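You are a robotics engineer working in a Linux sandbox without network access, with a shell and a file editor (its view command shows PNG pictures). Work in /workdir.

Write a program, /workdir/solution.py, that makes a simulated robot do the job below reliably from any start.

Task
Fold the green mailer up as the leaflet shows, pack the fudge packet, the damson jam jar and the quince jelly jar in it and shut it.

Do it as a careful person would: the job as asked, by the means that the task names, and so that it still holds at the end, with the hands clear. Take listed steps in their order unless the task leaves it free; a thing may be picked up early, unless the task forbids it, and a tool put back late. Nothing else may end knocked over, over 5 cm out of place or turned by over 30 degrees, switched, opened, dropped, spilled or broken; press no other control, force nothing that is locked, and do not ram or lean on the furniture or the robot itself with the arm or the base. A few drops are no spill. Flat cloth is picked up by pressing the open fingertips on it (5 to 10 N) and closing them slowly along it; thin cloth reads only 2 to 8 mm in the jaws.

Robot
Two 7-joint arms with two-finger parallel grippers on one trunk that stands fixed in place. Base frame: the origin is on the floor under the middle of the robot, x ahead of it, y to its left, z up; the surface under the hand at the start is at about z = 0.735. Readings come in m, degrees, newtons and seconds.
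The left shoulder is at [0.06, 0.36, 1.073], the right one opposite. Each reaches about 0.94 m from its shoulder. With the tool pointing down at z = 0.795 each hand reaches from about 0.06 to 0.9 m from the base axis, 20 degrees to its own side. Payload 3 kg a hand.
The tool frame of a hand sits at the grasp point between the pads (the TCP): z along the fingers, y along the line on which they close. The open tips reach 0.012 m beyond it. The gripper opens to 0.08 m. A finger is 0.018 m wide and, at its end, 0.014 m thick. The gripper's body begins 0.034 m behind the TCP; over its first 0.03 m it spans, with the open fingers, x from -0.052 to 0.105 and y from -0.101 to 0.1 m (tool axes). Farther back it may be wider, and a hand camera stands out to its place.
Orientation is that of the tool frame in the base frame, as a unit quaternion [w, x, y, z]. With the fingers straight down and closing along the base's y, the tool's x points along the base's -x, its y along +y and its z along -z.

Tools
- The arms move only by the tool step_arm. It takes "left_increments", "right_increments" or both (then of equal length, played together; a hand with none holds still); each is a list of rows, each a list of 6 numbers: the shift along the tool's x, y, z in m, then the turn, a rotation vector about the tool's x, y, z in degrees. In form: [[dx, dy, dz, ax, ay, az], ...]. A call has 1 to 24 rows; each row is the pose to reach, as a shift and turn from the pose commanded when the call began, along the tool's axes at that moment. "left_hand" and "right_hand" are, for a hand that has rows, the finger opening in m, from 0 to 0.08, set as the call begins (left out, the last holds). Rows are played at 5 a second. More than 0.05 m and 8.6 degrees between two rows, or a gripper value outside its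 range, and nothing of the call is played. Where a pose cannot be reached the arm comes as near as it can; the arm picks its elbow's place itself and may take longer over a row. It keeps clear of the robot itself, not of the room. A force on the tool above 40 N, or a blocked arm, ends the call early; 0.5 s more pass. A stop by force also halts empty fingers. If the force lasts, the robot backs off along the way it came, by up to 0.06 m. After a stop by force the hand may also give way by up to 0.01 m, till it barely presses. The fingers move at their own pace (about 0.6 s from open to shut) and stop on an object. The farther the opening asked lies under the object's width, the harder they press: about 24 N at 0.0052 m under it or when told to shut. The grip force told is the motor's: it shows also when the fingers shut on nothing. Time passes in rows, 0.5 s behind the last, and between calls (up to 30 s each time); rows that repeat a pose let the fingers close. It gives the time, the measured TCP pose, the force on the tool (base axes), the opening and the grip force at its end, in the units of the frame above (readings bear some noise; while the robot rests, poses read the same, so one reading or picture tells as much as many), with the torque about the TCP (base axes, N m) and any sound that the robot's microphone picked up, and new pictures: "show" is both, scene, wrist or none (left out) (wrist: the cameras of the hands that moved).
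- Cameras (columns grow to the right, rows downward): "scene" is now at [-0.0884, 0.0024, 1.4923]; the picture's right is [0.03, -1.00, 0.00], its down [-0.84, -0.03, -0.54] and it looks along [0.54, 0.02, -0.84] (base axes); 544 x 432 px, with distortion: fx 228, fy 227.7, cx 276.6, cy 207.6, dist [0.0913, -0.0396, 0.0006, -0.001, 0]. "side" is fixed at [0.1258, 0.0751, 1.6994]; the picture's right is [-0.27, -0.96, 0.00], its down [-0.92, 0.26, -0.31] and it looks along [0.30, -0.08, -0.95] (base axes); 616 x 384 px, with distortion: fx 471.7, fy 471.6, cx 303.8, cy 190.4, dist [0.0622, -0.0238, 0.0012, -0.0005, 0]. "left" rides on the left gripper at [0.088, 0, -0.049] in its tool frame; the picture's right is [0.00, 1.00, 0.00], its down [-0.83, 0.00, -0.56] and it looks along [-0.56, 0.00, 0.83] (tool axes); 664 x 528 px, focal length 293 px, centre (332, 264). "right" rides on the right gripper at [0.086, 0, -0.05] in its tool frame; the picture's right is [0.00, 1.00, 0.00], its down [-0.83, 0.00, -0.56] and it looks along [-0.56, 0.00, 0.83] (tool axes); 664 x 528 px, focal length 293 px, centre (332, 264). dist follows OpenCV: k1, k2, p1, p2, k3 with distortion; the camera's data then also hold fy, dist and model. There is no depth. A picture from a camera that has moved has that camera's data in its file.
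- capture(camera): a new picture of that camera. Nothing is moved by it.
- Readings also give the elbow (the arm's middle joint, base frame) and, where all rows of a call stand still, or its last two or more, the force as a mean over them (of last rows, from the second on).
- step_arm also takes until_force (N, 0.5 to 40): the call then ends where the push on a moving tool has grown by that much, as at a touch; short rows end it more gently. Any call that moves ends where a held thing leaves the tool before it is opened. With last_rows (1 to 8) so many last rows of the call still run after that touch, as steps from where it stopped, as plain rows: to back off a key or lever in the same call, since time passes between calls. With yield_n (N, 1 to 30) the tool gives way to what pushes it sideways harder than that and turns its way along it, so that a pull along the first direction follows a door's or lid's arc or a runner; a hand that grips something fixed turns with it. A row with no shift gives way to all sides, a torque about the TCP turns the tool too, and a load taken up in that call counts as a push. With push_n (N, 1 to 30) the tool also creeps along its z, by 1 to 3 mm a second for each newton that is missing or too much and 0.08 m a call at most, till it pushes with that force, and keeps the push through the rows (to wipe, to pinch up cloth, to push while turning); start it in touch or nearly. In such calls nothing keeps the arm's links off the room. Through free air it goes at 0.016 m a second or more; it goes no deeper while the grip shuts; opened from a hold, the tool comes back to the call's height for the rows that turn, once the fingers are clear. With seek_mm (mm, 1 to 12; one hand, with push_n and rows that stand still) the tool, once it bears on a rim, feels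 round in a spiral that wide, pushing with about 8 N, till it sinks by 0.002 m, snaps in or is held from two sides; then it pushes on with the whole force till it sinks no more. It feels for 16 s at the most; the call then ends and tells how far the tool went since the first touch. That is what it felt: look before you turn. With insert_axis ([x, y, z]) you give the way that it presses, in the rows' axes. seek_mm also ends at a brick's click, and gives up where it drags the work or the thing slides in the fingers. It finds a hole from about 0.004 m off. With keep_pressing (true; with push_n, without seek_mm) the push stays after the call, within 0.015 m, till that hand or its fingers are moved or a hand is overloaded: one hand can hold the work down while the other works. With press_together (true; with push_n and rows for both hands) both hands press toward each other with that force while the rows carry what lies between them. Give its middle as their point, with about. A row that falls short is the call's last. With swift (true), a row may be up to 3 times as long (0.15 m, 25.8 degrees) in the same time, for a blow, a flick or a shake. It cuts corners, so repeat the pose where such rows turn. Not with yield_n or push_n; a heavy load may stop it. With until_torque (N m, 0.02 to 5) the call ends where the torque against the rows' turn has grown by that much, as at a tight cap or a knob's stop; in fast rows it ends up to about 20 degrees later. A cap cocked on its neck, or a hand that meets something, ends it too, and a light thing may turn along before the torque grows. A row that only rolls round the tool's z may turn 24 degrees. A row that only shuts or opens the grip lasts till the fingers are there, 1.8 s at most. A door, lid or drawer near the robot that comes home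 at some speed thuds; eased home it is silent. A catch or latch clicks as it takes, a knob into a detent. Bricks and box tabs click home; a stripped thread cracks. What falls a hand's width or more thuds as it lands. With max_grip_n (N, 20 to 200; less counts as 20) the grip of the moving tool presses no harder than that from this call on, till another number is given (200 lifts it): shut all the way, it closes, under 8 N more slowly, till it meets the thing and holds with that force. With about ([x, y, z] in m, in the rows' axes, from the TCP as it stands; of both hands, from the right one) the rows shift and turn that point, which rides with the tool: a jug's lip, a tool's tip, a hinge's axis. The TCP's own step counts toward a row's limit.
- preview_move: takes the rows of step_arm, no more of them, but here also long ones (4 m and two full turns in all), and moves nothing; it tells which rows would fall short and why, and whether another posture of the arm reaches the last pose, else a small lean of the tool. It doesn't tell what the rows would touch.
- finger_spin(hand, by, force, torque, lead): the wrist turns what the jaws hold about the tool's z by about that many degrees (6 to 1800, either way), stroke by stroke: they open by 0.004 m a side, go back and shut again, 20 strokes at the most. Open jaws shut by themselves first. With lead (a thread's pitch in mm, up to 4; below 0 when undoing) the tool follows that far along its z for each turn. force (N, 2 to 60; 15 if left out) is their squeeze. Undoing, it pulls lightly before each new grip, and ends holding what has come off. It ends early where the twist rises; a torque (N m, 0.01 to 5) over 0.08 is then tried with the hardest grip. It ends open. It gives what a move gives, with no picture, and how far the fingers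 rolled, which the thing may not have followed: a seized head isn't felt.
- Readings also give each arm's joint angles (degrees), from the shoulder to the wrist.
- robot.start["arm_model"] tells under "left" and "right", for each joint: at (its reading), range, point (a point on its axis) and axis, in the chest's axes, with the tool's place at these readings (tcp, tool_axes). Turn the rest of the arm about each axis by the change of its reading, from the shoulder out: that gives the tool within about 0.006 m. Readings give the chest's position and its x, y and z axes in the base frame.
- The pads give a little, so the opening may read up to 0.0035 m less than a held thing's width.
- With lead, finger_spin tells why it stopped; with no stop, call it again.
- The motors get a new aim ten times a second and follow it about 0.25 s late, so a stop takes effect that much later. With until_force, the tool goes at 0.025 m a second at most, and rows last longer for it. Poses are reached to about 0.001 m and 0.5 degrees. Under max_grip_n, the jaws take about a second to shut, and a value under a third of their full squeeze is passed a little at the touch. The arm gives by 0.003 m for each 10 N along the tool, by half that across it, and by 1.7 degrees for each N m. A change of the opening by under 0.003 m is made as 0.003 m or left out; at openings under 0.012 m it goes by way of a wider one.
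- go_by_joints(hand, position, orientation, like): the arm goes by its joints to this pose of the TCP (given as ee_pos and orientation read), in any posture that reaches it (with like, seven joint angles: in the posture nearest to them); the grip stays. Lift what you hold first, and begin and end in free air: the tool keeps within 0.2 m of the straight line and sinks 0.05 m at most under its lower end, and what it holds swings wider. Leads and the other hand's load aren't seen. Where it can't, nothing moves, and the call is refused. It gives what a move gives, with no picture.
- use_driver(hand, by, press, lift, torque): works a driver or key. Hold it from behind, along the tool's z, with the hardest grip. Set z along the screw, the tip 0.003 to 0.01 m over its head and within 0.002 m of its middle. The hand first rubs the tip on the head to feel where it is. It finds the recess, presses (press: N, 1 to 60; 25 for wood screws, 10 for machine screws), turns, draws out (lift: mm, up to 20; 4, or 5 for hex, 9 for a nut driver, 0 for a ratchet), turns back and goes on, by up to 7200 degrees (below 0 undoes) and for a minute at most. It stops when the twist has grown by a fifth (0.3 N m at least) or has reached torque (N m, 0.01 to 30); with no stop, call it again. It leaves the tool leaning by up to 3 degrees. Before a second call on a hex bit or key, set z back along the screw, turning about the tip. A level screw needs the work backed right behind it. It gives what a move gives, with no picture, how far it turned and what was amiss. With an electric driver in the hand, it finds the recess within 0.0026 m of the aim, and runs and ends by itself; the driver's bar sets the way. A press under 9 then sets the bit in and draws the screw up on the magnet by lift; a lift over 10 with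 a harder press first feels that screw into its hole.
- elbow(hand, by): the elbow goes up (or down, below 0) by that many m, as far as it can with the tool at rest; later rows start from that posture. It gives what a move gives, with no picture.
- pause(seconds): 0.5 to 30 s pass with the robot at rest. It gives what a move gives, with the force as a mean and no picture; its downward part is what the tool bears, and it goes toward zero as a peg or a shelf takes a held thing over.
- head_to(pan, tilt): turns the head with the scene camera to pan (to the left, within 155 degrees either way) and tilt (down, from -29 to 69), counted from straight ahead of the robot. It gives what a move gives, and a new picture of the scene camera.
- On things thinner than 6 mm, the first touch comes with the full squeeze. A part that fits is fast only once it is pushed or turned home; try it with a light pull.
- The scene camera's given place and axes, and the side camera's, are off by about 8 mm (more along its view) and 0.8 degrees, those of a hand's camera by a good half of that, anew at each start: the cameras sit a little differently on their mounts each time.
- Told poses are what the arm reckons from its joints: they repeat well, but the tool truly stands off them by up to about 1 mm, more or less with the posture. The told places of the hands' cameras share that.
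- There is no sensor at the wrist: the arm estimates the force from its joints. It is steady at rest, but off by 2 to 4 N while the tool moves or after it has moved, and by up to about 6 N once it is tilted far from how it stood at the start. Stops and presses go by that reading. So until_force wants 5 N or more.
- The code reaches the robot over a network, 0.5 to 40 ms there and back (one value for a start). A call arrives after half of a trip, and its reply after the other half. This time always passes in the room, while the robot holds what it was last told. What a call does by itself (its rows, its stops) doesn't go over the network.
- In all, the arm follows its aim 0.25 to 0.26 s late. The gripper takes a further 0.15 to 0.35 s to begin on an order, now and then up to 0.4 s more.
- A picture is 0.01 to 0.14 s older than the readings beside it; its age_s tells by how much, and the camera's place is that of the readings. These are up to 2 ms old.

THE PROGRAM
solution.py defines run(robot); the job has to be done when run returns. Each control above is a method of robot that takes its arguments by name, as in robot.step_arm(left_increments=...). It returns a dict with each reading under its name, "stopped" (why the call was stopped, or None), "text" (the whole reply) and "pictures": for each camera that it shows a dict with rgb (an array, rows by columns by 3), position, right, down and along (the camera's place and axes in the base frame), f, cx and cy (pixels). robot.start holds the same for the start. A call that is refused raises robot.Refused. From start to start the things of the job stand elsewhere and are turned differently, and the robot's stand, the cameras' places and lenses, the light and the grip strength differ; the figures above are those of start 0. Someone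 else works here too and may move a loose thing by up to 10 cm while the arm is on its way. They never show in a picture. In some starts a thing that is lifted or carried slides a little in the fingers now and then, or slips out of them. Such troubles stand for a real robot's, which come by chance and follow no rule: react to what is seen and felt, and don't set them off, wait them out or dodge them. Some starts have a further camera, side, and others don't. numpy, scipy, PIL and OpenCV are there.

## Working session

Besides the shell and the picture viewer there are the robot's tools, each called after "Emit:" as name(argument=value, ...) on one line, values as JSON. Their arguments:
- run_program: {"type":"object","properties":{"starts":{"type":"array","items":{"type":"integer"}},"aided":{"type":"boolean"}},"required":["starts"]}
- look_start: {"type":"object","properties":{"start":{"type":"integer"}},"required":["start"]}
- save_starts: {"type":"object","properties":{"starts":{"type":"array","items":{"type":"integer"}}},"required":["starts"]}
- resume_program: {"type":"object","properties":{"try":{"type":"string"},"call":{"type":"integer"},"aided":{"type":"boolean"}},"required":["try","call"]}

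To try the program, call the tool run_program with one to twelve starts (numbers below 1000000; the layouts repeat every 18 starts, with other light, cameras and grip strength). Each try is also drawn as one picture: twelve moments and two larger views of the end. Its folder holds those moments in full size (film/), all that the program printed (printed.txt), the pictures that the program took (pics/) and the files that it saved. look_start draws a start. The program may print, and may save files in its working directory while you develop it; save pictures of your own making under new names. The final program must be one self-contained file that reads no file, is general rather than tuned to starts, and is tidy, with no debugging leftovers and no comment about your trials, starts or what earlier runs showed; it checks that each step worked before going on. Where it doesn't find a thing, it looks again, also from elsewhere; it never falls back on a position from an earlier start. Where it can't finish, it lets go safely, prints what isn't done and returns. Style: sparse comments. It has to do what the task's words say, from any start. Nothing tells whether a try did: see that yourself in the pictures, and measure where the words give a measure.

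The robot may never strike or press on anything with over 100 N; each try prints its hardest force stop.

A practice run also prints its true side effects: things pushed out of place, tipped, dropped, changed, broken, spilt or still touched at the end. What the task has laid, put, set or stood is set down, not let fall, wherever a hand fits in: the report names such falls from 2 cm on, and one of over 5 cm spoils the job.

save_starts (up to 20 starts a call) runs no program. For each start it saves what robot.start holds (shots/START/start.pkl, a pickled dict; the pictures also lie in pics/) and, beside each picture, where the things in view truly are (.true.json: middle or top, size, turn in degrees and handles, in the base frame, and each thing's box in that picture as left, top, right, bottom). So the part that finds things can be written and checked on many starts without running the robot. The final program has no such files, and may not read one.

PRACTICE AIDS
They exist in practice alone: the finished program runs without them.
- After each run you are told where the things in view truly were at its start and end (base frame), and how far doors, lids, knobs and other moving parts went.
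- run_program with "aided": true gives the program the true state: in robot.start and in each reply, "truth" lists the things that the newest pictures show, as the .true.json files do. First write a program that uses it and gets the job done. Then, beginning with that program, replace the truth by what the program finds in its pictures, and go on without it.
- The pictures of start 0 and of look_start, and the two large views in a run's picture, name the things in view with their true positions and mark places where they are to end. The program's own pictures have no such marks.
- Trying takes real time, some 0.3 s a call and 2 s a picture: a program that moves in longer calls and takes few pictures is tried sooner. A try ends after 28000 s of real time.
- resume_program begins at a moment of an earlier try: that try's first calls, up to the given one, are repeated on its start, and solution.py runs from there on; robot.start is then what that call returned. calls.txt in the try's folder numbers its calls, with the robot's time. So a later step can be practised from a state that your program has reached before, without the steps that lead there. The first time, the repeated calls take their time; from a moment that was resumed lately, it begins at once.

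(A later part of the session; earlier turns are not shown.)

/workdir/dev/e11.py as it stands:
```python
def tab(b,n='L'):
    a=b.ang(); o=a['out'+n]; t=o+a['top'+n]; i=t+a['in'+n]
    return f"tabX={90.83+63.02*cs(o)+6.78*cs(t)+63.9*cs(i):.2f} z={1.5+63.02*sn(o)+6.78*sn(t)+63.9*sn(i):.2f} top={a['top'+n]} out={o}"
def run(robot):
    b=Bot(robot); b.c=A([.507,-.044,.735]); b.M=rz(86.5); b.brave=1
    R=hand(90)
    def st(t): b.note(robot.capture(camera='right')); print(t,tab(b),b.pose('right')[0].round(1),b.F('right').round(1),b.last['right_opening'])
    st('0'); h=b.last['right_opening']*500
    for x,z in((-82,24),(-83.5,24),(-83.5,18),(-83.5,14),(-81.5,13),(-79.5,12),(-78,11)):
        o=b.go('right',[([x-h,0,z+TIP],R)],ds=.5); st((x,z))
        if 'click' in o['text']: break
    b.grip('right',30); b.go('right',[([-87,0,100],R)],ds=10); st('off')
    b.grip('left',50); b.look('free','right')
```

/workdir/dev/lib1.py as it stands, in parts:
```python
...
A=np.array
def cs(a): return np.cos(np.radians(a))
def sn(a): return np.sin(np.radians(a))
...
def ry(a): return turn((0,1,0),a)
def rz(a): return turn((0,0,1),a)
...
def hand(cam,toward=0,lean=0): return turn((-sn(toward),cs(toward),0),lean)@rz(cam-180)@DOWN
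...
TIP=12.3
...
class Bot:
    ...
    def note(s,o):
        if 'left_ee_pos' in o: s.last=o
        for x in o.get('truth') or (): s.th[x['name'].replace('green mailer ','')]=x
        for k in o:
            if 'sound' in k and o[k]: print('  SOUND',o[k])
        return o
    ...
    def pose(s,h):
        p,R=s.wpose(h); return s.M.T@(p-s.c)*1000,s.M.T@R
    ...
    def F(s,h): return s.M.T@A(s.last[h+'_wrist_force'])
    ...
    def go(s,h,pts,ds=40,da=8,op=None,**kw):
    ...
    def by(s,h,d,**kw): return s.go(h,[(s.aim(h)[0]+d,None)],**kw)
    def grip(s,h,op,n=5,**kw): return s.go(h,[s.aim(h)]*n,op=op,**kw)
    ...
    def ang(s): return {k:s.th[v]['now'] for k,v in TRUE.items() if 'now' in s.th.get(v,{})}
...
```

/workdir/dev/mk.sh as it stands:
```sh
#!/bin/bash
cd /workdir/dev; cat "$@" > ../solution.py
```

```bash
cd /workdir/dev; sed -i 's/for x,z in((-82,24).*/for x,z in((-86,25),(-88.5,25),(-91,25),(-91,18),(-90,15),(-86,13),(-82,12),(-79,11)):/' e11.py; ./mk.sh lib1.py e11.py
```

```text
(no output)
```

Emit:
resume_program(try="029_start13", call=115, aided=true)

```text
start 13: the program ran to its end; ended at 186 s after 23 calls; force stops 1, the hardest at 48 N; side effects: none; picture: runs/035_start13/film.png
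truly, at the start (base frame, m): green mailer middle [0.506, -0.042, 0.736], turned 88.0 degrees; fudge packet middle [0.384, -0.267, 0.744], turned -131.0 degrees; green mailer inside top [0.502, -0.042, 0.738], turned 88.0 degrees; damson jam jar middle [0.414, 0.221, 0.755], turned -154.0 degrees; quince jelly jar middle [0.655, 0.285, 0.755], turned -75.0 degrees; green mailer left wall top middle [0.5, -0.2, 0.736], turned to -0.0 degrees (shut 90.0, open 0.0); green mailer left outer wall middle [0.501, -0.165, 0.736], turned to -0.0 degrees (shut 90.0, open 0.0); green mailer left inner wall middle [0.499, -0.234, 0.736], turned to -0.0 degrees (shut 90.0, open 0.0); green mailer left front ear middle [0.581, -0.154, 0.736], turned to -0.0 degrees (shut 90.0, open 0.0); green mailer right inner wall middle [0.513, 0.149, 0.736], turned to -0.0 degrees (shut 90.0, open 0.0); green mailer left back ear middle [0.423, -0.148, 0.736], turned to 0.0 degrees (shut 90.0, open 0.0); green mailer right wall top middle [0.512, 0.115, 0.736], turned to -0.0 degrees (shut 90.0, open 0.0); green mailer front wall middle [0.586, -0.045, 0.736], turned to 0.0 degrees (shut 90.0, open 0.0); green mailer right outer wall middle [0.51, 0.08, 0.736], turned to -0.0 degrees (shut 90.0, open 0.0); green mailer back wall middle [0.425, -0.04, 0.736], turned to -0.0 degrees (shut 90.0, open 0.0); green mailer left lid wing middle [0.343, -0.139, 0.736], turned to 0.0 degrees (shut 90.0, open 0.0)
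truly, at the end (base frame, m): green mailer middle [0.506, -0.043, 0.737], turned 87.0 degrees; fudge packet middle [0.384, -0.267, 0.744], turned -131.0 degrees; green mailer inside top [0.502, -0.043, 0.738], turned 87.0 degrees; damson jam jar middle [0.414, 0.221, 0.755], turned -154.0 degrees; quince jelly jar middle [0.655, 0.285, 0.755], turned -75.0 degrees; green mailer left wall top middle [0.502, -0.131, 0.799], turned to 92.0 degrees (shut 90.0, open 0.0); green mailer right front ear middle [0.56, 0.063, 0.767], turned to -0.9 degrees (shut 90.0, open 0.0); green mailer front wall middle [0.554, -0.046, 0.768], turned to 91.2 degrees (shut 90.0, open 0.0); green mailer left inner wall middle [0.502, -0.127, 0.769], turned to 87.3 degrees (shut 90.0, open 0.0); green mailer left outer wall middle [0.502, -0.134, 0.768], turned to 89.6 degrees (shut 90.0, open 0.0); green mailer right outer wall middle [0.512, 0.079, 0.737], turned to 0.8 degrees (shut 90.0, open 0.0); green mailer right wall top middle [0.514, 0.114, 0.737], turned to -0.0 degrees (shut 90.0, open 0.0); green mailer left back ear middle [0.422, -0.148, 0.737], turned to 1.2 degrees (shut 90.0, open 0.0); green mailer right back ear middle [0.433, 0.069, 0.737], turned to 0.4 degrees (shut 90.0, open 0.0); green mailer right inner wall middle [0.515, 0.148, 0.738], turned to -0.0 degrees (shut 90.0, open 0.0); green mailer back wall middle [0.426, -0.039, 0.736], turned to 0.0 degrees (shut 90.0, open 0.0)
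truly, parts that move: green mailer left wall top turns from 90 (shut) to 0 (open) degrees: -0 at the start, -0 to 92 on the way, 92 at the end; green mailer left outer wall turns from 90 (shut) to 0 (open) degrees: -0 at the start, -0 to 90 on the way, 89.6 at the end; green mailer left inner wall turns from 90 (shut) to 0 (open) degrees: -0 at the start, -0 to 111 on the way, 87.3 at the end; green mailer left front ear turns from 90 (shut) to 0 (open) degrees: -0 at the start, -0 to 89.4 on the way, 89.4 at the end; green mailer right inner wall turns from 90 (shut) to 0 (open) degrees: -0 at the start, -0 to -0 on the way, -0 at the end; green mailer left back ear turns from 90 (shut) to 0 (open) degrees: 0 at the start, 0 to 1.2 on the way, 1.2 at the end; green mailer right wall top turns from 90 (shut) to 0 (open) degrees: -0 at the start, -0 to -0 on the way, -0 at the end; green mailer front wall turns from 90 (shut) to 0 (open) degrees: 0 at the start, 0 to 91.3 on the way, 91.2 at the end
0 tabX=71.12 z=4.35 top=72.6 out=89.1 [-82.6   1.3  37.7] [ 0.1 -0.2 -0.3] 0.0187
(-86, 25) tabX=82.34 z=2.98 top=70.2 out=89.8 [-93.3  -0.1  38. ] [ 6.5 -0.5 -1. ] 0.0186
(-88.5, 25) tabX=84.49 z=3.02 top=69.4 out=89.9 [-94.6  -0.7  37.6] [ 8.2 -0.1 -0.2] 0.0188
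(-91, 25) tabX=84.61 z=3.04 top=69.1 out=90.0 [-95.9  -0.7  38.3] [10.3 -0.8 -0.3] 0.0191
(-91, 18) tabX=84.49 z=3.04 top=69.2 out=89.9 [-96.   -1.   34.3] [10.7  0.2  7.2] 0.0192
(-90, 15) tabX=84.47 z=2.97 top=69.8 out=89.9 [-95.7  -1.1  33.9] [ 6.5  3.4 15.3] 0.0187
(-86, 13) tabX=84.44 z=2.89 top=70.5 out=89.9 [-94.3  -1.9  33.8] [ 0.3  2.  18.3] 0.0184
(-82, 12) tabX=84.43 z=2.85 top=70.9 out=89.9 [-92.   -2.3  33.9] [-6.2  3.  22.1] 0.0181
  MSG heard: click
STOP stopped in row 5 (right hand): the force on the tool passed its limit at 48 N (the reading
(-79, 11) tabX=83.27 z=0.44 top=92.0 out=89.6 [-90.1  -2.2  31.8] [-1.5  0.5  1.8] 0.0176
off tabX=83.27 z=0.44 top=92.0 out=89.6 [-86.5  -0.2  99.8] [-0.6 -0.8 -0.2] 0.0296
free front=91.2 feL=89.4? outL=89.6 topL=92.0 inL=87.3 | base [1. 1. 2.] 87.0 0
```

```bash
cd /workdir/dev; cat > e11.py <<'E'
def tab(b,n='L'):
    a=b.ang(); o=a['out'+n]; t=o+a['top'+n]; i=t+a['in'+n]
    return f"tabX={90.83+63.02*cs(o)+6.78*cs(t)+63.9*cs(i):.2f} z={1.5+63.02*sn(o)+6.78*sn(t)+63.9*sn(i):.2f} top={a['top'+n]} out={o}"
def run(robot):
    b=Bot(robot); b.c=A([.507,-.044,.735]); b.M=rz(86.5); b.brave=1
    R=hand(90)
    def st(t): b.note(robot.capture(camera='right')); print(t,tab(b),b.pose('right')[0].round(1),b.F('right').round(1),b.last['right_opening'])
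    b.go('right',[([-85,0,25+TIP],R)]*4,op=15); st('15')
    b.go('right',[([-85,0,14+TIP],R)],ds=1); st('press')
    P=A([-83,0,60.]); p=A([-85,0,14+TIP])
    for w in(2,4,5,6,7,8,10,12):
        o=b.go('right',[(P+ry(w)@(p-P),ry(w)@R)],da=.25); st(w)
        if 'click' in o['text']: break
    b.by('right',[0,0,10]); b.grip('right',30); b.go('right',[([-87,0,100],R)],ds=10); st('off')
E
./mk.sh lib1.py e11.py
```

```text
(no output)
```

Emit:
resume_program(try="029_start13", call=115, aided=true)

```text
start 13: the program ran to its end; ended at 183 s after 24 calls; force stops 0; side effects: treat box front is still touched; picture: runs/036_start13/film.png
truly, at the start (base frame, m): green mailer middle [0.506, -0.042, 0.736], turned 88.0 degrees; fudge packet middle [0.384, -0.267, 0.744], turned -131.0 degrees; green mailer inside top [0.502, -0.042, 0.738], turned 88.0 degrees; damson jam jar middle [0.414, 0.221, 0.755], turned -154.0 degrees; quince jelly jar middle [0.655, 0.285, 0.755], turned -75.0 degrees; green mailer left wall top middle [0.5, -0.2, 0.736], turned to -0.0 degrees (shut 90.0, open 0.0); green mailer left outer wall middle [0.501, -0.165, 0.736], turned to -0.0 degrees (shut 90.0, open 0.0); green mailer left inner wall middle [0.499, -0.234, 0.736], turned to -0.0 degrees (shut 90.0, open 0.0); green mailer left front ear middle [0.581, -0.154, 0.736], turned to -0.0 degrees (shut 90.0, open 0.0); green mailer right inner wall middle [0.513, 0.149, 0.736], turned to -0.0 degrees (shut 90.0, open 0.0); green mailer left back ear middle [0.423, -0.148, 0.736], turned to 0.0 degrees (shut 90.0, open 0.0); green mailer right wall top middle [0.512, 0.115, 0.736], turned to -0.0 degrees (shut 90.0, open 0.0); green mailer front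 wall middle [0.586, -0.045, 0.736], turned to 0.0 degrees (shut 90.0, open 0.0); green mailer right outer wall middle [0.51, 0.08, 0.736], turned to -0.0 degrees (shut 90.0, open 0.0); green mailer back wall middle [0.425, -0.04, 0.736], turned to -0.0 degrees (shut 90.0, open 0.0); green mailer left lid wing middle [0.343, -0.139, 0.736], turned to 0.0 degrees (shut 90.0, open 0.0)
truly, at the end (base frame, m): green mailer middle [0.505, -0.046, 0.738], turned 87.0 degrees; fudge packet middle [0.384, -0.267, 0.744], turned -131.0 degrees; green mailer inside top [0.501, -0.046, 0.739], turned 87.0 degrees; damson jam jar middle [0.414, 0.221, 0.755], turned -154.0 degrees; quince jelly jar middle [0.655, 0.285, 0.755], turned -75.0 degrees; green mailer left wall top middle [0.5, -0.133, 0.803], turned to 69.4 degrees (shut 90.0, open 0.0); green mailer right front ear middle [0.559, 0.06, 0.767], turned to -0.9 degrees (shut 90.0, open 0.0); green mailer left inner wall middle [0.5, -0.129, 0.773], turned to 109.6 degrees (shut 90.0, open 0.0); green mailer front wall middle [0.553, -0.048, 0.769], turned to 91.3 degrees (shut 90.0, open 0.0); green mailer left outer wall middle [0.5, -0.136, 0.77], turned to 89.8 degrees (shut 90.0, open 0.0); green mailer right outer wall middle [0.512, 0.076, 0.737], turned to 0.8 degrees (shut 90.0, open 0.0); green mailer right wall top middle [0.514, 0.111, 0.737], turned to -0.0 degrees (shut 90.0, open 0.0); green mailer left back ear middle [0.42, -0.15, 0.739], turned to 1.2 degrees (shut 90.0, open 0.0); green mailer right back ear middle [0.432, 0.067, 0.737], turned to 0.6 degrees (shut 90.0, open 0.0); green mailer right inner wall middle [0.516, 0.145, 0.737], turned to -0.0 degrees (shut 90.0, open 0.0); green mailer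 back wall middle [0.424, -0.041, 0.737], turned to 0.1 degrees (shut 90.0, open 0.0)
truly, parts that move: green mailer left wall top turns from 90 (shut) to 0 (open) degrees: -0 at the start, -0 to 72.6 on the way, 69.4 at the end; green mailer left outer wall turns from 90 (shut) to 0 (open) degrees: -0 at the start, -0 to 89.9 on the way, 89.8 at the end; green mailer left inner wall turns from 90 (shut) to 0 (open) degrees: -0 at the start, -0 to 109.6 on the way, 109.6 at the end; green mailer left front ear turns from 90 (shut) to 0 (open) degrees: -0 at the start, -0 to 89.4 on the way, 89.4 at the end; green mailer right inner wall turns from 90 (shut) to 0 (open) degrees: -0 at the start, -0 to -0 on the way, -0 at the end; green mailer left back ear turns from 90 (shut) to 0 (open) degrees: 0 at the start, 0 to 1.2 on the way, 1.2 at the end; green mailer right wall top turns from 90 (shut) to 0 (open) degrees: -0 at the start, -0 to -0 on the way, -0 at the end; green mailer front wall turns from 90 (shut) to 0 (open) degrees: 0 at the start, 0 to 91.3 on the way, 91.3 at the end
15 tabX=78.75 z=3.18 top=70.9 out=89.6 [-85.1  -0.3  37.4] [ 0.6  0.4 -0.2] 0.0161
press tabX=78.50 z=3.12 top=71.8 out=89.5 [-84.8  -1.   33.8] [-2.   4.4 15.9] 0.0161
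2 tabX=78.17 z=3.15 top=71.8 out=89.5 [-85.1  -1.1  33.7] [-3.8  4.  16.1] 0.0166
4 tabX=78.39 z=3.13 top=71.8 out=89.5 [-84.3  -1.1  33.9] [ 0.2  2.2 14.2] 0.0147
5 tabX=78.39 z=3.13 top=71.8 out=89.5 [-84.3  -1.2  33.9] [ 3.5  2.9 13.3] 0.0149
6 tabX=78.39 z=3.13 top=71.8 out=89.5 [-84.5  -1.4  33.9] [ 2.7  3.8 13.8] 0.0152
7 tabX=78.39 z=3.14 top=71.7 out=89.5 [-84.7  -1.4  33.8] [ 4.8 -0.3 12.9] 0.0154
8 tabX=78.62 z=3.13 top=71.6 out=89.5 [-84.7  -1.4  33.8] [ 5.1 -0.1 13.2] 0.0156
10 tabX=79.42 z=3.12 top=70.9 out=89.6 [-86.   -1.5  33.5] [ 5.9  1.5 12.4] 0.0157
12 tabX=81.33 z=3.02 top=70.4 out=89.7 [-86.9  -1.4  33.4] [ 7.8 -1.  11.3] 0.0151
STOP stopped in row 1 (right hand): the held thing left the tool; the commanded pose is now the
off tabX=83.37 z=3.04 top=69.4 out=89.8 [-87.7  -0.3 100.2] [-0.  -1.5 -1. ] 0.03
```

```bash
cd /workdir/dev; cat > e11.py <<'E'
def tab(b,n='L'):
    a=b.ang(); o=a['out'+n]; t=o+a['top'+n]; i=t+a['in'+n]
    return f"tabX={90.83+63.02*cs(o)+6.78*cs(t)+63.9*cs(i):.2f} z={1.5+63.02*sn(o)+6.78*sn(t)+63.9*sn(i):.2f} top={a['top'+n]} out={o} front={a['front']} ear={a['feL']} c={(b.M.T@(A(b.th['green mailer']['centre'])-b.c)*1000).round()}"
def run(robot):
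    b=Bot(robot); b.c=A([.507,-.044,.735]); b.M=rz(86.5); b.brave=1
    R=hand(90)
    def st(t): b.note(robot.capture(camera='right')); print(t,tab(b),b.pose('right')[0].round(1),b.F('right').round(1),b.last['right_opening'])
    st('0'); b.grip('left',40); b.by('left',[30,0,80]); st('H off')
    for op,z in((60,50),(44,37),(28,28),(18,26),(10,26)):
        b.go('right',[([{60:-97,44:-95}.get(op,-92.5)+op/2 if op>12 else -86.5,0,z+TIP],R)]*4,ds=5,op=op); st(op)
    b.go('right',[([-86.5,0,11+TIP],R)],ds=1); st('press')
    b.grip('right',16); st('open')
    o=b.go('right',[([-84,0,9+TIP],R)],ds=.5); st('in')
    b.by('right',[0,0,10]); b.grip('right',30); b.go('right',[([-87,0,100],R)],ds=10); st('off')
E
./mk.sh lib1.py e11.py
```

```text
(no output)
```

Emit:
resume_program(try="029_start13", call=111, aided=true)

```text
start 13: the program ran to its end; ended at 179 s after 24 calls; force stops 0; side effects: treat box left side is still touched; treat box left inner is still touched; picture: runs/037_start13/film.png
truly, at the start (base frame, m): green mailer middle [0.506, -0.042, 0.736], turned 88.0 degrees; fudge packet middle [0.384, -0.267, 0.744], turned -131.0 degrees; green mailer inside top [0.502, -0.042, 0.738], turned 88.0 degrees; damson jam jar middle [0.414, 0.221, 0.755], turned -154.0 degrees; quince jelly jar middle [0.655, 0.285, 0.755], turned -75.0 degrees; green mailer left wall top middle [0.5, -0.2, 0.736], turned to -0.0 degrees (shut 90.0, open 0.0); green mailer left outer wall middle [0.501, -0.165, 0.736], turned to -0.0 degrees (shut 90.0, open 0.0); green mailer left inner wall middle [0.499, -0.234, 0.736], turned to -0.0 degrees (shut 90.0, open 0.0); green mailer left front ear middle [0.581, -0.154, 0.736], turned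 to -0.0 degrees (shut 90.0, open 0.0); green mailer right inner wall middle [0.513, 0.149, 0.736], turned to -0.0 degrees (shut 90.0, open 0.0); green mailer left back ear middle [0.423, -0.148, 0.736], turned to 0.0 degrees (shut 90.0, open 0.0); green mailer right wall top middle [0.512, 0.115, 0.736], turned to -0.0 degrees (shut 90.0, open 0.0); green mailer front wall middle [0.586, -0.045, 0.736], turned to 0.0 degrees (shut 90.0, open 0.0); green mailer right outer wall middle [0.51, 0.08, 0.736], turned to -0.0 degrees (shut 90.0, open 0.0); green mailer back wall middle [0.425, -0.04, 0.736], turned to -0.0 degrees (shut 90.0, open 0.0); green mailer left lid wing middle [0.343, -0.139, 0.736], turned to 0.0 degrees (shut 90.0, open 0.0)
truly, at the end (base frame, m): green mailer middle [0.508, -0.059, 0.781], turned 84.0 degrees; fudge packet middle [0.384, -0.267, 0.744], turned -131.0 degrees; green mailer inside top [0.504, -0.059, 0.782], turned 84.0 degrees; damson jam jar middle [0.414, 0.221, 0.755], turned -154.0 degrees; quince jelly jar middle [0.655, 0.285, 0.755], turned -75.0 degrees; green mailer left inner wall middle [0.497, -0.122, 0.834], turned to 96.8 degrees (shut 90.0, open 0.0); green mailer left outer wall middle [0.496, -0.143, 0.829], turned to 88.3 degrees (shut 90.0, open 0.0); green mailer left wall top middle [0.493, -0.135, 0.861], turned to 54.5 degrees (shut 90.0, open 0.0); green mailer left front ear middle [0.531, -0.141, 0.834], turned to 88.9 degrees (shut 90.0, open 0.0); green mailer right front ear middle [0.571, 0.049, 0.796], turned to -0.9 degrees (shut 90.0, open 0.0); green mailer front wall middle [0.561, -0.057, 0.817], turned to 77.0 degrees (shut 90.0, open 0.0); green mailer left back ear middle [0.42, -0.16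, 0.792], turned to 1.2 degrees (shut 90.0, open 0.0); green mailer right outer wall middle [0.52, 0.061, 0.759], turned to 0.3 degrees (shut 90.0, open 0.0); green mailer right wall top middle [0.523, 0.095, 0.753], turned to -0.0 degrees (shut 90.0, open 0.0); green mailer back wall middle [0.428, -0.053, 0.772], turned to -0.0 degrees (shut 90.0, open 0.0); green mailer right inner wall middle [0.526, 0.128, 0.747], turned to 0.0 degrees (shut 90.0, open 0.0)
truly, parts that move: green mailer left wall top turns from 90 (shut) to 0 (open) degrees: -0 at the start, -0 to 69 on the way, 54.5 at the end; green mailer left outer wall turns from 90 (shut) to 0 (open) degrees: -0 at the start, -0 to 90.4 on the way, 88.3 at the end; green mailer left inner wall turns from 90 (shut) to 0 (open) degrees: -0 at the start, -0 to 115.3 on the way, 96.8 at the end; green mailer left front ear turns from 90 (shut) to 0 (open) degrees: -0 at the start, -0 to 92.3 on the way, 88.9 at the end; green mailer right inner wall turns from 90 (shut) to 0 (open) degrees: -0 at the start, -0 to -0 on the way, 0 at the end; green mailer left back ear turns from 90 (shut) to 0 (open) degrees: 0 at the start, 0 to 1.4 on the way, 1.2 at the end; green mailer right wall top turns from 90 (shut) to 0 (open) degrees: -0 at the start, -0 to -0 on the way, -0 at the end; green mailer front wall turns from 90 (shut) to 0 (open) degrees: 0 at the start, 0 to 91.2 on the way, 77 at the end
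0 tabX=21.48 z=73.29 top=63.2 out=89.7 front=91.2 ear=89.4 c=[-0.  2.  1.] [-67.9   0.1  86.8] [-0.2 -1.   0.4] 0.0604
H off tabX=21.28 z=72.93 top=64.4 out=89.8 front=78.6 ear=89.4 c=[-0.  2.  2.] [-67.9   0.1  86.4] [-0.2  0.3  0.2] 0.0603
60 tabX=25.09 z=43.77 top=68.8 out=89.9 front=78.8 ear=89.4 c=[-0.  2.  1.] [-67.2   0.1  62.2] [-1.2  0.2  2.1] 0.0604
44 tabX=37.50 z=23.79 top=69.0 out=89.9 front=79.0 ear=89.4 c=[-0.  1.  1.] [-72.7   0.6  49.6] [-0.6  0.1  2.3] 0.0444
28 tabX=60.15 z=8.79 top=67.8 out=88.7 front=76.4 ear=89.0 c=[2. 2. 1.] [-78.4  -0.2  40. ] [-0.6  0.6  0.4] 0.0265
18 tabX=71.93 z=4.60 top=68.5 out=89.3 front=76.4 ear=89.2 c=[1. 2. 1.] [-82.8  -0.4  38.8] [ 0.1 -0.2  1.9] 0.0176
10 tabX=84.35 z=3.48 top=65.1 out=90.0 front=76.5 ear=89.5 c=[1. 2. 2.] [-86.4  -0.2  37.9] [-0.2  0.4  0.7] 0.0093
press tabX=82.78 z=3.73 top=62.9 out=90.1 front=76.9 ear=89.6 c=[2. 1. 1.] [-85.4  -0.8  34.6] [-5.1  6.2 29.6] 0.0103
open tabX=75.12 z=5.09 top=57.6 out=89.8 front=76.9 ear=89.4 c=[-1.  2.  2.] [-85.4  -0.5  35.4] [-0.5 -0.7  1. ] 0.0159
in tabX=73.49 z=4.15 top=66.7 out=90.4 front=77.1 ear=92.3 c=[-1.  2.  1.] [-84.4  -0.9  34.2] [-9.5  7.7 34.2] 0.017
off tabX=54.96 z=13.48 top=54.5 out=88.3 front=77.0 ear=88.9 c=[-15.  -2.  46.] [-87.    0.5  99.5] [-0.8 -0.2 -0.2] 0.0302
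```

```bash
cd /workdir/dev; cat > e11.py <<'E'
def tab(b,n='L'):
    a=b.ang(); o=a['out'+n]; t=o+a['top'+n]; i=t+a['in'+n]
    return f"tabX={90.83+63.02*cs(o)+6.78*cs(t)+63.9*cs(i):.2f} z={1.5+63.02*sn(o)+6.78*sn(t)+63.9*sn(i):.2f} top={a['top'+n]} out={o} front={a['front']} c={(b.M.T@(A(b.th['green mailer']['centre'])-b.c)*1000).round()} {b.th['green mailer']['yaw']}"
def run(robot):
    b=Bot(robot); b.c=A([.507,-.044,.735]); b.M=rz(86.5); b.brave=1
    R=hand(90); X=-86.3
    def st(t): b.note(robot.capture(camera='right')); print(t,tab(b),b.pose('right')[0].round(1),b.F('right').round(1),b.last['right_opening'],b.last['right_grip_force'])
    b.go('right',[([X,0,25+TIP],R)]*5,op=14); st('14')
    w=9
    while w<26:
        w+=2; o=b.go('right',[([X,0,25+TIP],hand(90+w))],da=1)
        if o['right_grip_force']>4.5: break
    st(w)
    b.grip('left',40); b.by('left',[30,0,80]); st('H off')
    b.go('right',[([X,0,15+TIP],hand(90+w))],ds=1); st('press')
    for i in range(3):
        o=b.go('right',[([X,0,15+TIP],R)],da=1)
        if not o['stopped']: break
    st('untwist')
    for x,z in((X+1,12),(X+2.5,10),(X+4,8)):
        o=b.go('right',[([x,0,z+TIP],R)],ds=.5); st('in')
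        if 'click' in o['text']: break
    b.by('right',[0,0,10]); b.grip('right',30); b.go('right',[([-87,0,100],R)],ds=10); st('off')
E
./mk.sh lib1.py e11.py
```

```text
(no output)
```

Emit:
resume_program(try="029_start13", call=115, aided=true)

```text
start 13: the program ran to its end; ended at 185 s after 24 calls; force stops 0; side effects: none; picture: runs/038_start13/film.png
truly, at the start (base frame, m): green mailer middle [0.506, -0.042, 0.736], turned 88.0 degrees; fudge packet middle [0.384, -0.267, 0.744], turned -131.0 degrees; green mailer inside top [0.502, -0.042, 0.738], turned 88.0 degrees; damson jam jar middle [0.414, 0.221, 0.755], turned -154.0 degrees; quince jelly jar middle [0.655, 0.285, 0.755], turned -75.0 degrees; green mailer left wall top middle [0.5, -0.2, 0.736], turned to -0.0 degrees (shut 90.0, open 0.0); green mailer left outer wall middle [0.501, -0.165, 0.736], turned to -0.0 degrees (shut 90.0, open 0.0); green mailer left inner wall middle [0.499, -0.234, 0.736], turned to -0.0 degrees (shut 90.0, open 0.0); green mailer left front ear middle [0.581, -0.154, 0.736], turned to -0.0 degrees (shut 90.0, open 0.0); green mailer right inner wall middle [0.513, 0.149, 0.736], turned to -0.0 degrees (shut 90.0, open 0.0); green mailer left back ear middle [0.423, -0.148, 0.736], turned to 0.0 degrees (shut 90.0, open 0.0); green mailer right wall top middle [0.512, 0.115, 0.736], turned to -0.0 degrees (shut 90.0, open 0.0); green mailer front wall middle [0.586, -0.045, 0.736], turned to 0.0 degrees (shut 90.0, open 0.0); green mailer right outer wall middle [0.51, 0.08, 0.736], turned to -0.0 degrees (shut 90.0, open 0.0); green mailer back wall middle [0.425, -0.04, 0.736], turned to -0.0 degrees (shut 90.0, open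 0.0); green mailer left lid wing middle [0.343, -0.139, 0.736], turned to 0.0 degrees (shut 90.0, open 0.0)
truly, at the end (base frame, m): green mailer middle [0.497, -0.038, 0.736], turned 93.0 degrees; fudge packet middle [0.384, -0.267, 0.744], turned -131.0 degrees; green mailer inside top [0.493, -0.039, 0.738], turned 93.0 degrees; damson jam jar middle [0.414, 0.221, 0.755], turned -154.0 degrees; quince jelly jar middle [0.655, 0.285, 0.755], turned -75.0 degrees; green mailer left wall top middle [0.501, -0.126, 0.8], turned to 90.2 degrees (shut 90.0, open 0.0); green mailer left inner wall middle [0.501, -0.122, 0.769], turned to 89.1 degrees (shut 90.0, open 0.0); green mailer left outer wall middle [0.502, -0.129, 0.768], turned to 89.5 degrees (shut 90.0, open 0.0); green mailer right front ear middle [0.542, 0.073, 0.766], turned to -0.9 degrees (shut 90.0, open 0.0); green mailer front wall middle [0.547, -0.036, 0.768], turned to 88.0 degrees (shut 90.0, open 0.0); green mailer left back ear middle [0.424, -0.151, 0.737], turned to 1.2 degrees (shut 90.0, open 0.0); green mailer right outer wall middle [0.491, 0.084, 0.737], turned to 0.2 degrees (shut 90.0, open 0.0); green mailer back wall middle [0.416, -0.043, 0.736], turned to -0.0 degrees (shut 90.0, open 0.0); green mailer right wall top middle [0.489, 0.119, 0.737], turned to -0.0 degrees (shut 90.0, open 0.0); green mailer right inner wall middle [0.487, 0.153, 0.737], turned to -0.0 degrees (shut 90.0, open 0.0); green mailer left lid wing middle [0.343, -0.149, 0.737], turned to 1.3 degrees (shut 90.0, open 0.0)
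truly, parts that move: green mailer left wall top turns from 90 (shut) to 0 (open) degrees: -0 at the start, -0 to 90.2 on the way, 90.2 at the end; green mailer left outer wall turns from 90 (shut) to 0 (open) degrees: -0 at the start, -0 to 90.4 on the way, 89.5 at the end; green mailer left inner wall turns from 90 (shut) to 0 (open) degrees: -0 at the start, -0 to 111.3 on the way, 89.1 at the end; green mailer left front ear turns from 90 (shut) to 0 (open) degrees: -0 at the start, -0 to 89.5 on the way, 89.5 at the end; green mailer right inner wall turns from 90 (shut) to 0 (open) degrees: -0 at the start, -0 to -0 on the way, -0 at the end; green mailer left back ear turns from 90 (shut) to 0 (open) degrees: 0 at the start, 0 to 1.2 on the way, 1.2 at the end; green mailer right wall top turns from 90 (shut) to 0 (open) degrees: -0 at the start, -0 to -0 on the way, -0 at the end; green mailer front wall turns from 90 (shut) to 0 (open) degrees: 0 at the start, 0 to 91.3 on the way, 88 at the end
14 tabX=79.89 z=3.13 top=70.3 out=89.7 front=91.3 c=[1. 1. 2.] 87.0 [-86.4  -0.2  37.6] [ 2.   0.4 -0.4] 0.0142 0.2
17 tabX=84.51 z=3.08 top=68.7 out=90.0 front=91.3 c=[1. 1. 2.] 87.0 [-86.2  -0.4  37.5] [-0.9 -0.2 -0.5] 0.0146 6.7
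STOP stopped in row 1 (right hand): the held thing left the tool; the commanded pose is now the
H off tabX=83.62 z=3.09 top=68.7 out=90.0 front=91.3 c=[ 0. 11.  2.] 93.0 [-86.2  -0.5  37.3] [-1.  -0.5 -0.5] 0.0132 1.4
press tabX=83.34 z=2.95 top=70.1 out=89.9 front=91.3 c=[ 0. 11.  1.] 94.0 [-86.4  -0.9  34. ] [-3.8  5.  15.8] 0.0133 1.9
  MSG heard: click
untwist tabX=83.37 z=0.70 top=89.9 out=89.5 front=87.9 c=[ 0. 11.  2.] 93.0 [-85.6  -1.4  31.9] [-2.   2.1  8.9] 0.0133 1.7
in tabX=83.26 z=0.65 top=90.1 out=89.7 front=88.0 c=[ 0. 10.  1.] 93.0 [-85.3  -1.5  31.8] [-4.3  4.6 16.3] 0.0135 3.2
in tabX=83.28 z=0.56 top=90.1 out=90.4 front=88.0 c=[ 0. 10.  1.] 93.0 [-84.5  -1.4  31.8] [-7.8  5.9 21.7] 0.014 4.3
in tabX=83.28 z=0.55 top=90.2 out=90.4 front=88.0 c=[2. 9. 1.] 93.0 [-82.5  -2.   31.7] [-9.1  4.7 25.8] 0.014 4.9
off tabX=83.26 z=0.67 top=90.2 out=89.5 front=88.0 c=[ 5. 10.  1.] 93.0 [-87.5   0.1  99.7] [ 0.5 -1.5 -0.5] 0.0299 0.1
```

```bash
cd /workdir; ls; ls dev; cat dev/lib1.py; ls runs | tail -5
```

```text
dev
pics
runs
shots
solution.py
start0
e1.py
e10.py
e11.py
e2.py
e3.py
e4.py
e5.py
e6.py
e7.py
e8.py
e9.py
geo.py
kin.py
last.sh
lib0.py
lib1.py
mk.sh
rect.py
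t1.py
t2.py
top.py
import numpy as np, cv2
from scipy.spatial.transform import Rotation as Rot
A=np.array
def cs(a): return np.cos(np.radians(a))
def sn(a): return np.sin(np.radians(a))
def turn(ax,a):
    x,y,z=ax; K=A([[0,-z,y],[z,0,-x],[-y,x,0.]]); return np.eye(3)+sn(a)*K+(1-cs(a))*K@K
def rx(a): return turn((1,0,0),a)
def ry(a): return turn((0,1,0),a)
def rz(a): return turn((0,0,1),a)
DOWN=np.diag([-1.,1,-1])
def qmat(q): return Rot.from_quat([q[1],q[2],q[3],q[0]]).as_matrix()
def matq(R):
    q=Rot.from_matrix(R).as_quat(); return [float(q[3]),*map(float,q[:3])]
def hand(cam,toward=0,lean=0): return turn((-sn(toward),cs(toward),0),lean)@rz(cam-180)@DOWN
HINGE={'front':('base',(0,-49),(-1,0)),'back':('base',(0,49),(1,0)),'lid':('back',(0,112),(1,0)),'flap':('lid',(0,206.6),(1,0))}
for n,s in(('L',-1),('R',1)):
    for k,par,x in(('fe','front',87.5),('be','back',87.5),('out','base',90.8),('top','out'+n,153.8),('in','top'+n,160.7),('wing','lid',80)): HINGE[k+n]=(par,(s*x,0),(0,-s))
def panel(n,ang):
    if n=='base': return np.eye(3),A([0,0,1.5])
    par,h,ax=HINGE[n]; R,t=panel(par,ang); Q=turn((*ax,0),ang.get(n,0)); h=A([*h,0.])
    return R@Q,t+R@(h-Q@h)
def on(n,ang,x,y,z=0):
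    R,t=panel(n,ang); return R@A([x,y,z],float)+t
TIP=12.3
def press(R,n,ang,x,y,side=-1,gap=0,mid=0,half=14):
    """TCP pose at which the fingertips (middle at tool y=mid) touch that face of panel n at its point x,y"""
    Q,t=panel(n,ang); N=Q[:,2]*side
    d=9*abs(N@R[:,0])+half*abs(N@R[:,1])
    return Q@A([x,y,0.])+t+N*(1.5+d+gap)-R@A([0,mid,TIP]),R
TRUE={'base':'green mailer','front':'front wall','back':'back wall','lid':'lid','flap':'tuck flap'}
for n,w in(('L','left'),('R','right')):
    for k,v in(('fe','front ear'),('be','back ear'),('out','outer wall'),('top','wall top'),('in','inner wall'),('wing','lid wing')): TRUE[k+n]=w+' '+v
class Short(Exception): pass
class Bot:
    def __init__(s,robot):
        s.r=robot; s.last=robot.start; s.cmd={}; s.th={}; s.c=A([0,0,.735]); s.M=np.eye(3)
        s.note(robot.start)
        for h in('left','right'): s.sync(h)
    def note(s,o):
        if 'left_ee_pos' in o: s.last=o
        for x in o.get('truth') or (): s.th[x['name'].replace('green mailer ','')]=x
        for k in o:
            if 'sound' in k and o[k]: print('  SOUND',o[k])
        return o
    def wpose(s,h): return A(s.last[h+'_ee_pos']),qmat(s.last[h+'_orientation'])
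    def pose(s,h):
        p,R=s.wpose(h); return s.M.T@(p-s.c)*1000,s.M.T@R
    def aim(s,h):
        p,R=s.cmd[h]; return s.M.T@(p-s.c)*1000,s.M.T@R
    def sync(s,h): s.cmd[h]=s.wpose(h)
    def F(s,h): return s.M.T@A(s.last[h+'_wrist_force'])
    def path(s,h,pts,ds,da):
        p,R=s.cmd[h]; out=[]
        for q,Q in pts:
            q=s.c+s.M@A(q,float)/1000; Q=R if Q is None else s.M@Q
            rv=Rot.from_matrix(R.T@Q).as_rotvec()
            n=max(1,int(np.ceil(max(np.linalg.norm(q-p)*1000/ds,np.degrees(np.linalg.norm(rv))/da)-1e-9)))
            for i in range(1,n+1): out.append((p+(q-p)*i/n,R@Rot.from_rotvec(rv*i/n).as_matrix()))
            p,R=q,Q
        return out
    def go(s,h,pts,ds=40,da=8,op=None,**kw):
        P=s.path(h,pts,ds,da)
        for i in range(0,len(P),24):
            a=dict(kw); p,R=s.cmd[h]
            a[h+'_increments']=[[*map(float,R.T@(q-p)),*map(float,Rot.from_matrix(R.T@Q).as_rotvec(degrees=True))] for q,Q in P[i:i+24]]
            if op is not None and i==0: a[h+'_hand']=op/1000
            o=s.note(s.r.step_arm(**a)); s.cmd[h]=P[i:i+24][-1]
            ex=[l for l in o['text'].split('\n') if not l.startswith(('time','left_','right_','chest','head','left joints','right joints','stops so','truth','stopped in'))]
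            if ex: print('  MSG',' | '.join(ex)[:300])
            if 'as far as the arm can' in o['text']: s.sync(h); raise Short()
            if o['stopped']:
                ('as was asked' in o['stopped']) or print('STOP',o['stopped'][:90])
                if 'passed its limit' in o['stopped'] and not getattr(s,'brave',0): s.sync(h); s.say('x',h); s.look('x',h); raise Short()
                s.sync(h); break
        return o
    def by(s,h,d,**kw): return s.go(h,[(s.aim(h)[0]+d,None)],**kw)
    def grip(s,h,op,n=5,**kw): return s.go(h,[s.aim(h)]*n,op=op,**kw)
    def jump(s,h,p,R,like):
        s.note(s.r.go_by_joints(hand=h,position=list(map(float,s.c+s.M@A(p,float)/1000)),orientation=matq(s.M@R),like=list(map(float,like)))); s.sync(h)
    def say(s,tag,*hs):
        for h in hs: print(f"{tag} {h[0]} p={s.pose(h)[0].round(1)} err={(s.pose(h)[0]-s.aim(h)[0]).round(1)} F={s.F(h).round(1)} o={s.last[h+'_opening']*1000:.1f} q={np.round(s.last[h+'_joint angles']).astype(int)}")
    def look(s,tag,*cams):
        for k in s.th: s.th[k]['old']=True
        for c in cams or ('side',): s.note(s.r.capture(camera=c))
        m=s.th['green mailer']
        print(tag,' '.join(f"{k}={s.th[v]['now']}{'?'*s.th[v].get('old',0)}" for k,v in TRUE.items() if abs(s.th.get(v,{}).get('now',0))>1.2),'| base',(s.M.T@(A(m['centre'])-s.c)*1000).round(),m['yaw'],m['tilt'],'?'*m.get('old',0))
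    def ang(s): return {k:s.th[v]['now'] for k,v in TRUE.items() if 'now' in s.th.get(v,{})}
    def frame(s):
        m=s.th['green mailer']; s.c=A([*m['centre'][:2],.735]); s.M=rz(m['yaw'])
    def hold(s,h,x,y,R,op,n=15,z=3):
        low=9*abs(R[2,0])+(14+op/2)*abs(R[2,1]); p=A([x,y,z+low])-R@A([0,0,TIP])
        s.go(h,[(p+[0,0,4],R)],op=op)
        s.go(h,[(p-[0,0,6],R)],ds=.5,until_force=5)
        s.grip(h,None,8,push_n=n,keep_pressing=True)
    def off(s,h,up=30):
        s.sync(h); s.by(h,[0,0,up]); s.sync(h)
034_start13
035_start13
036_start13
037_start13
038_start13
```

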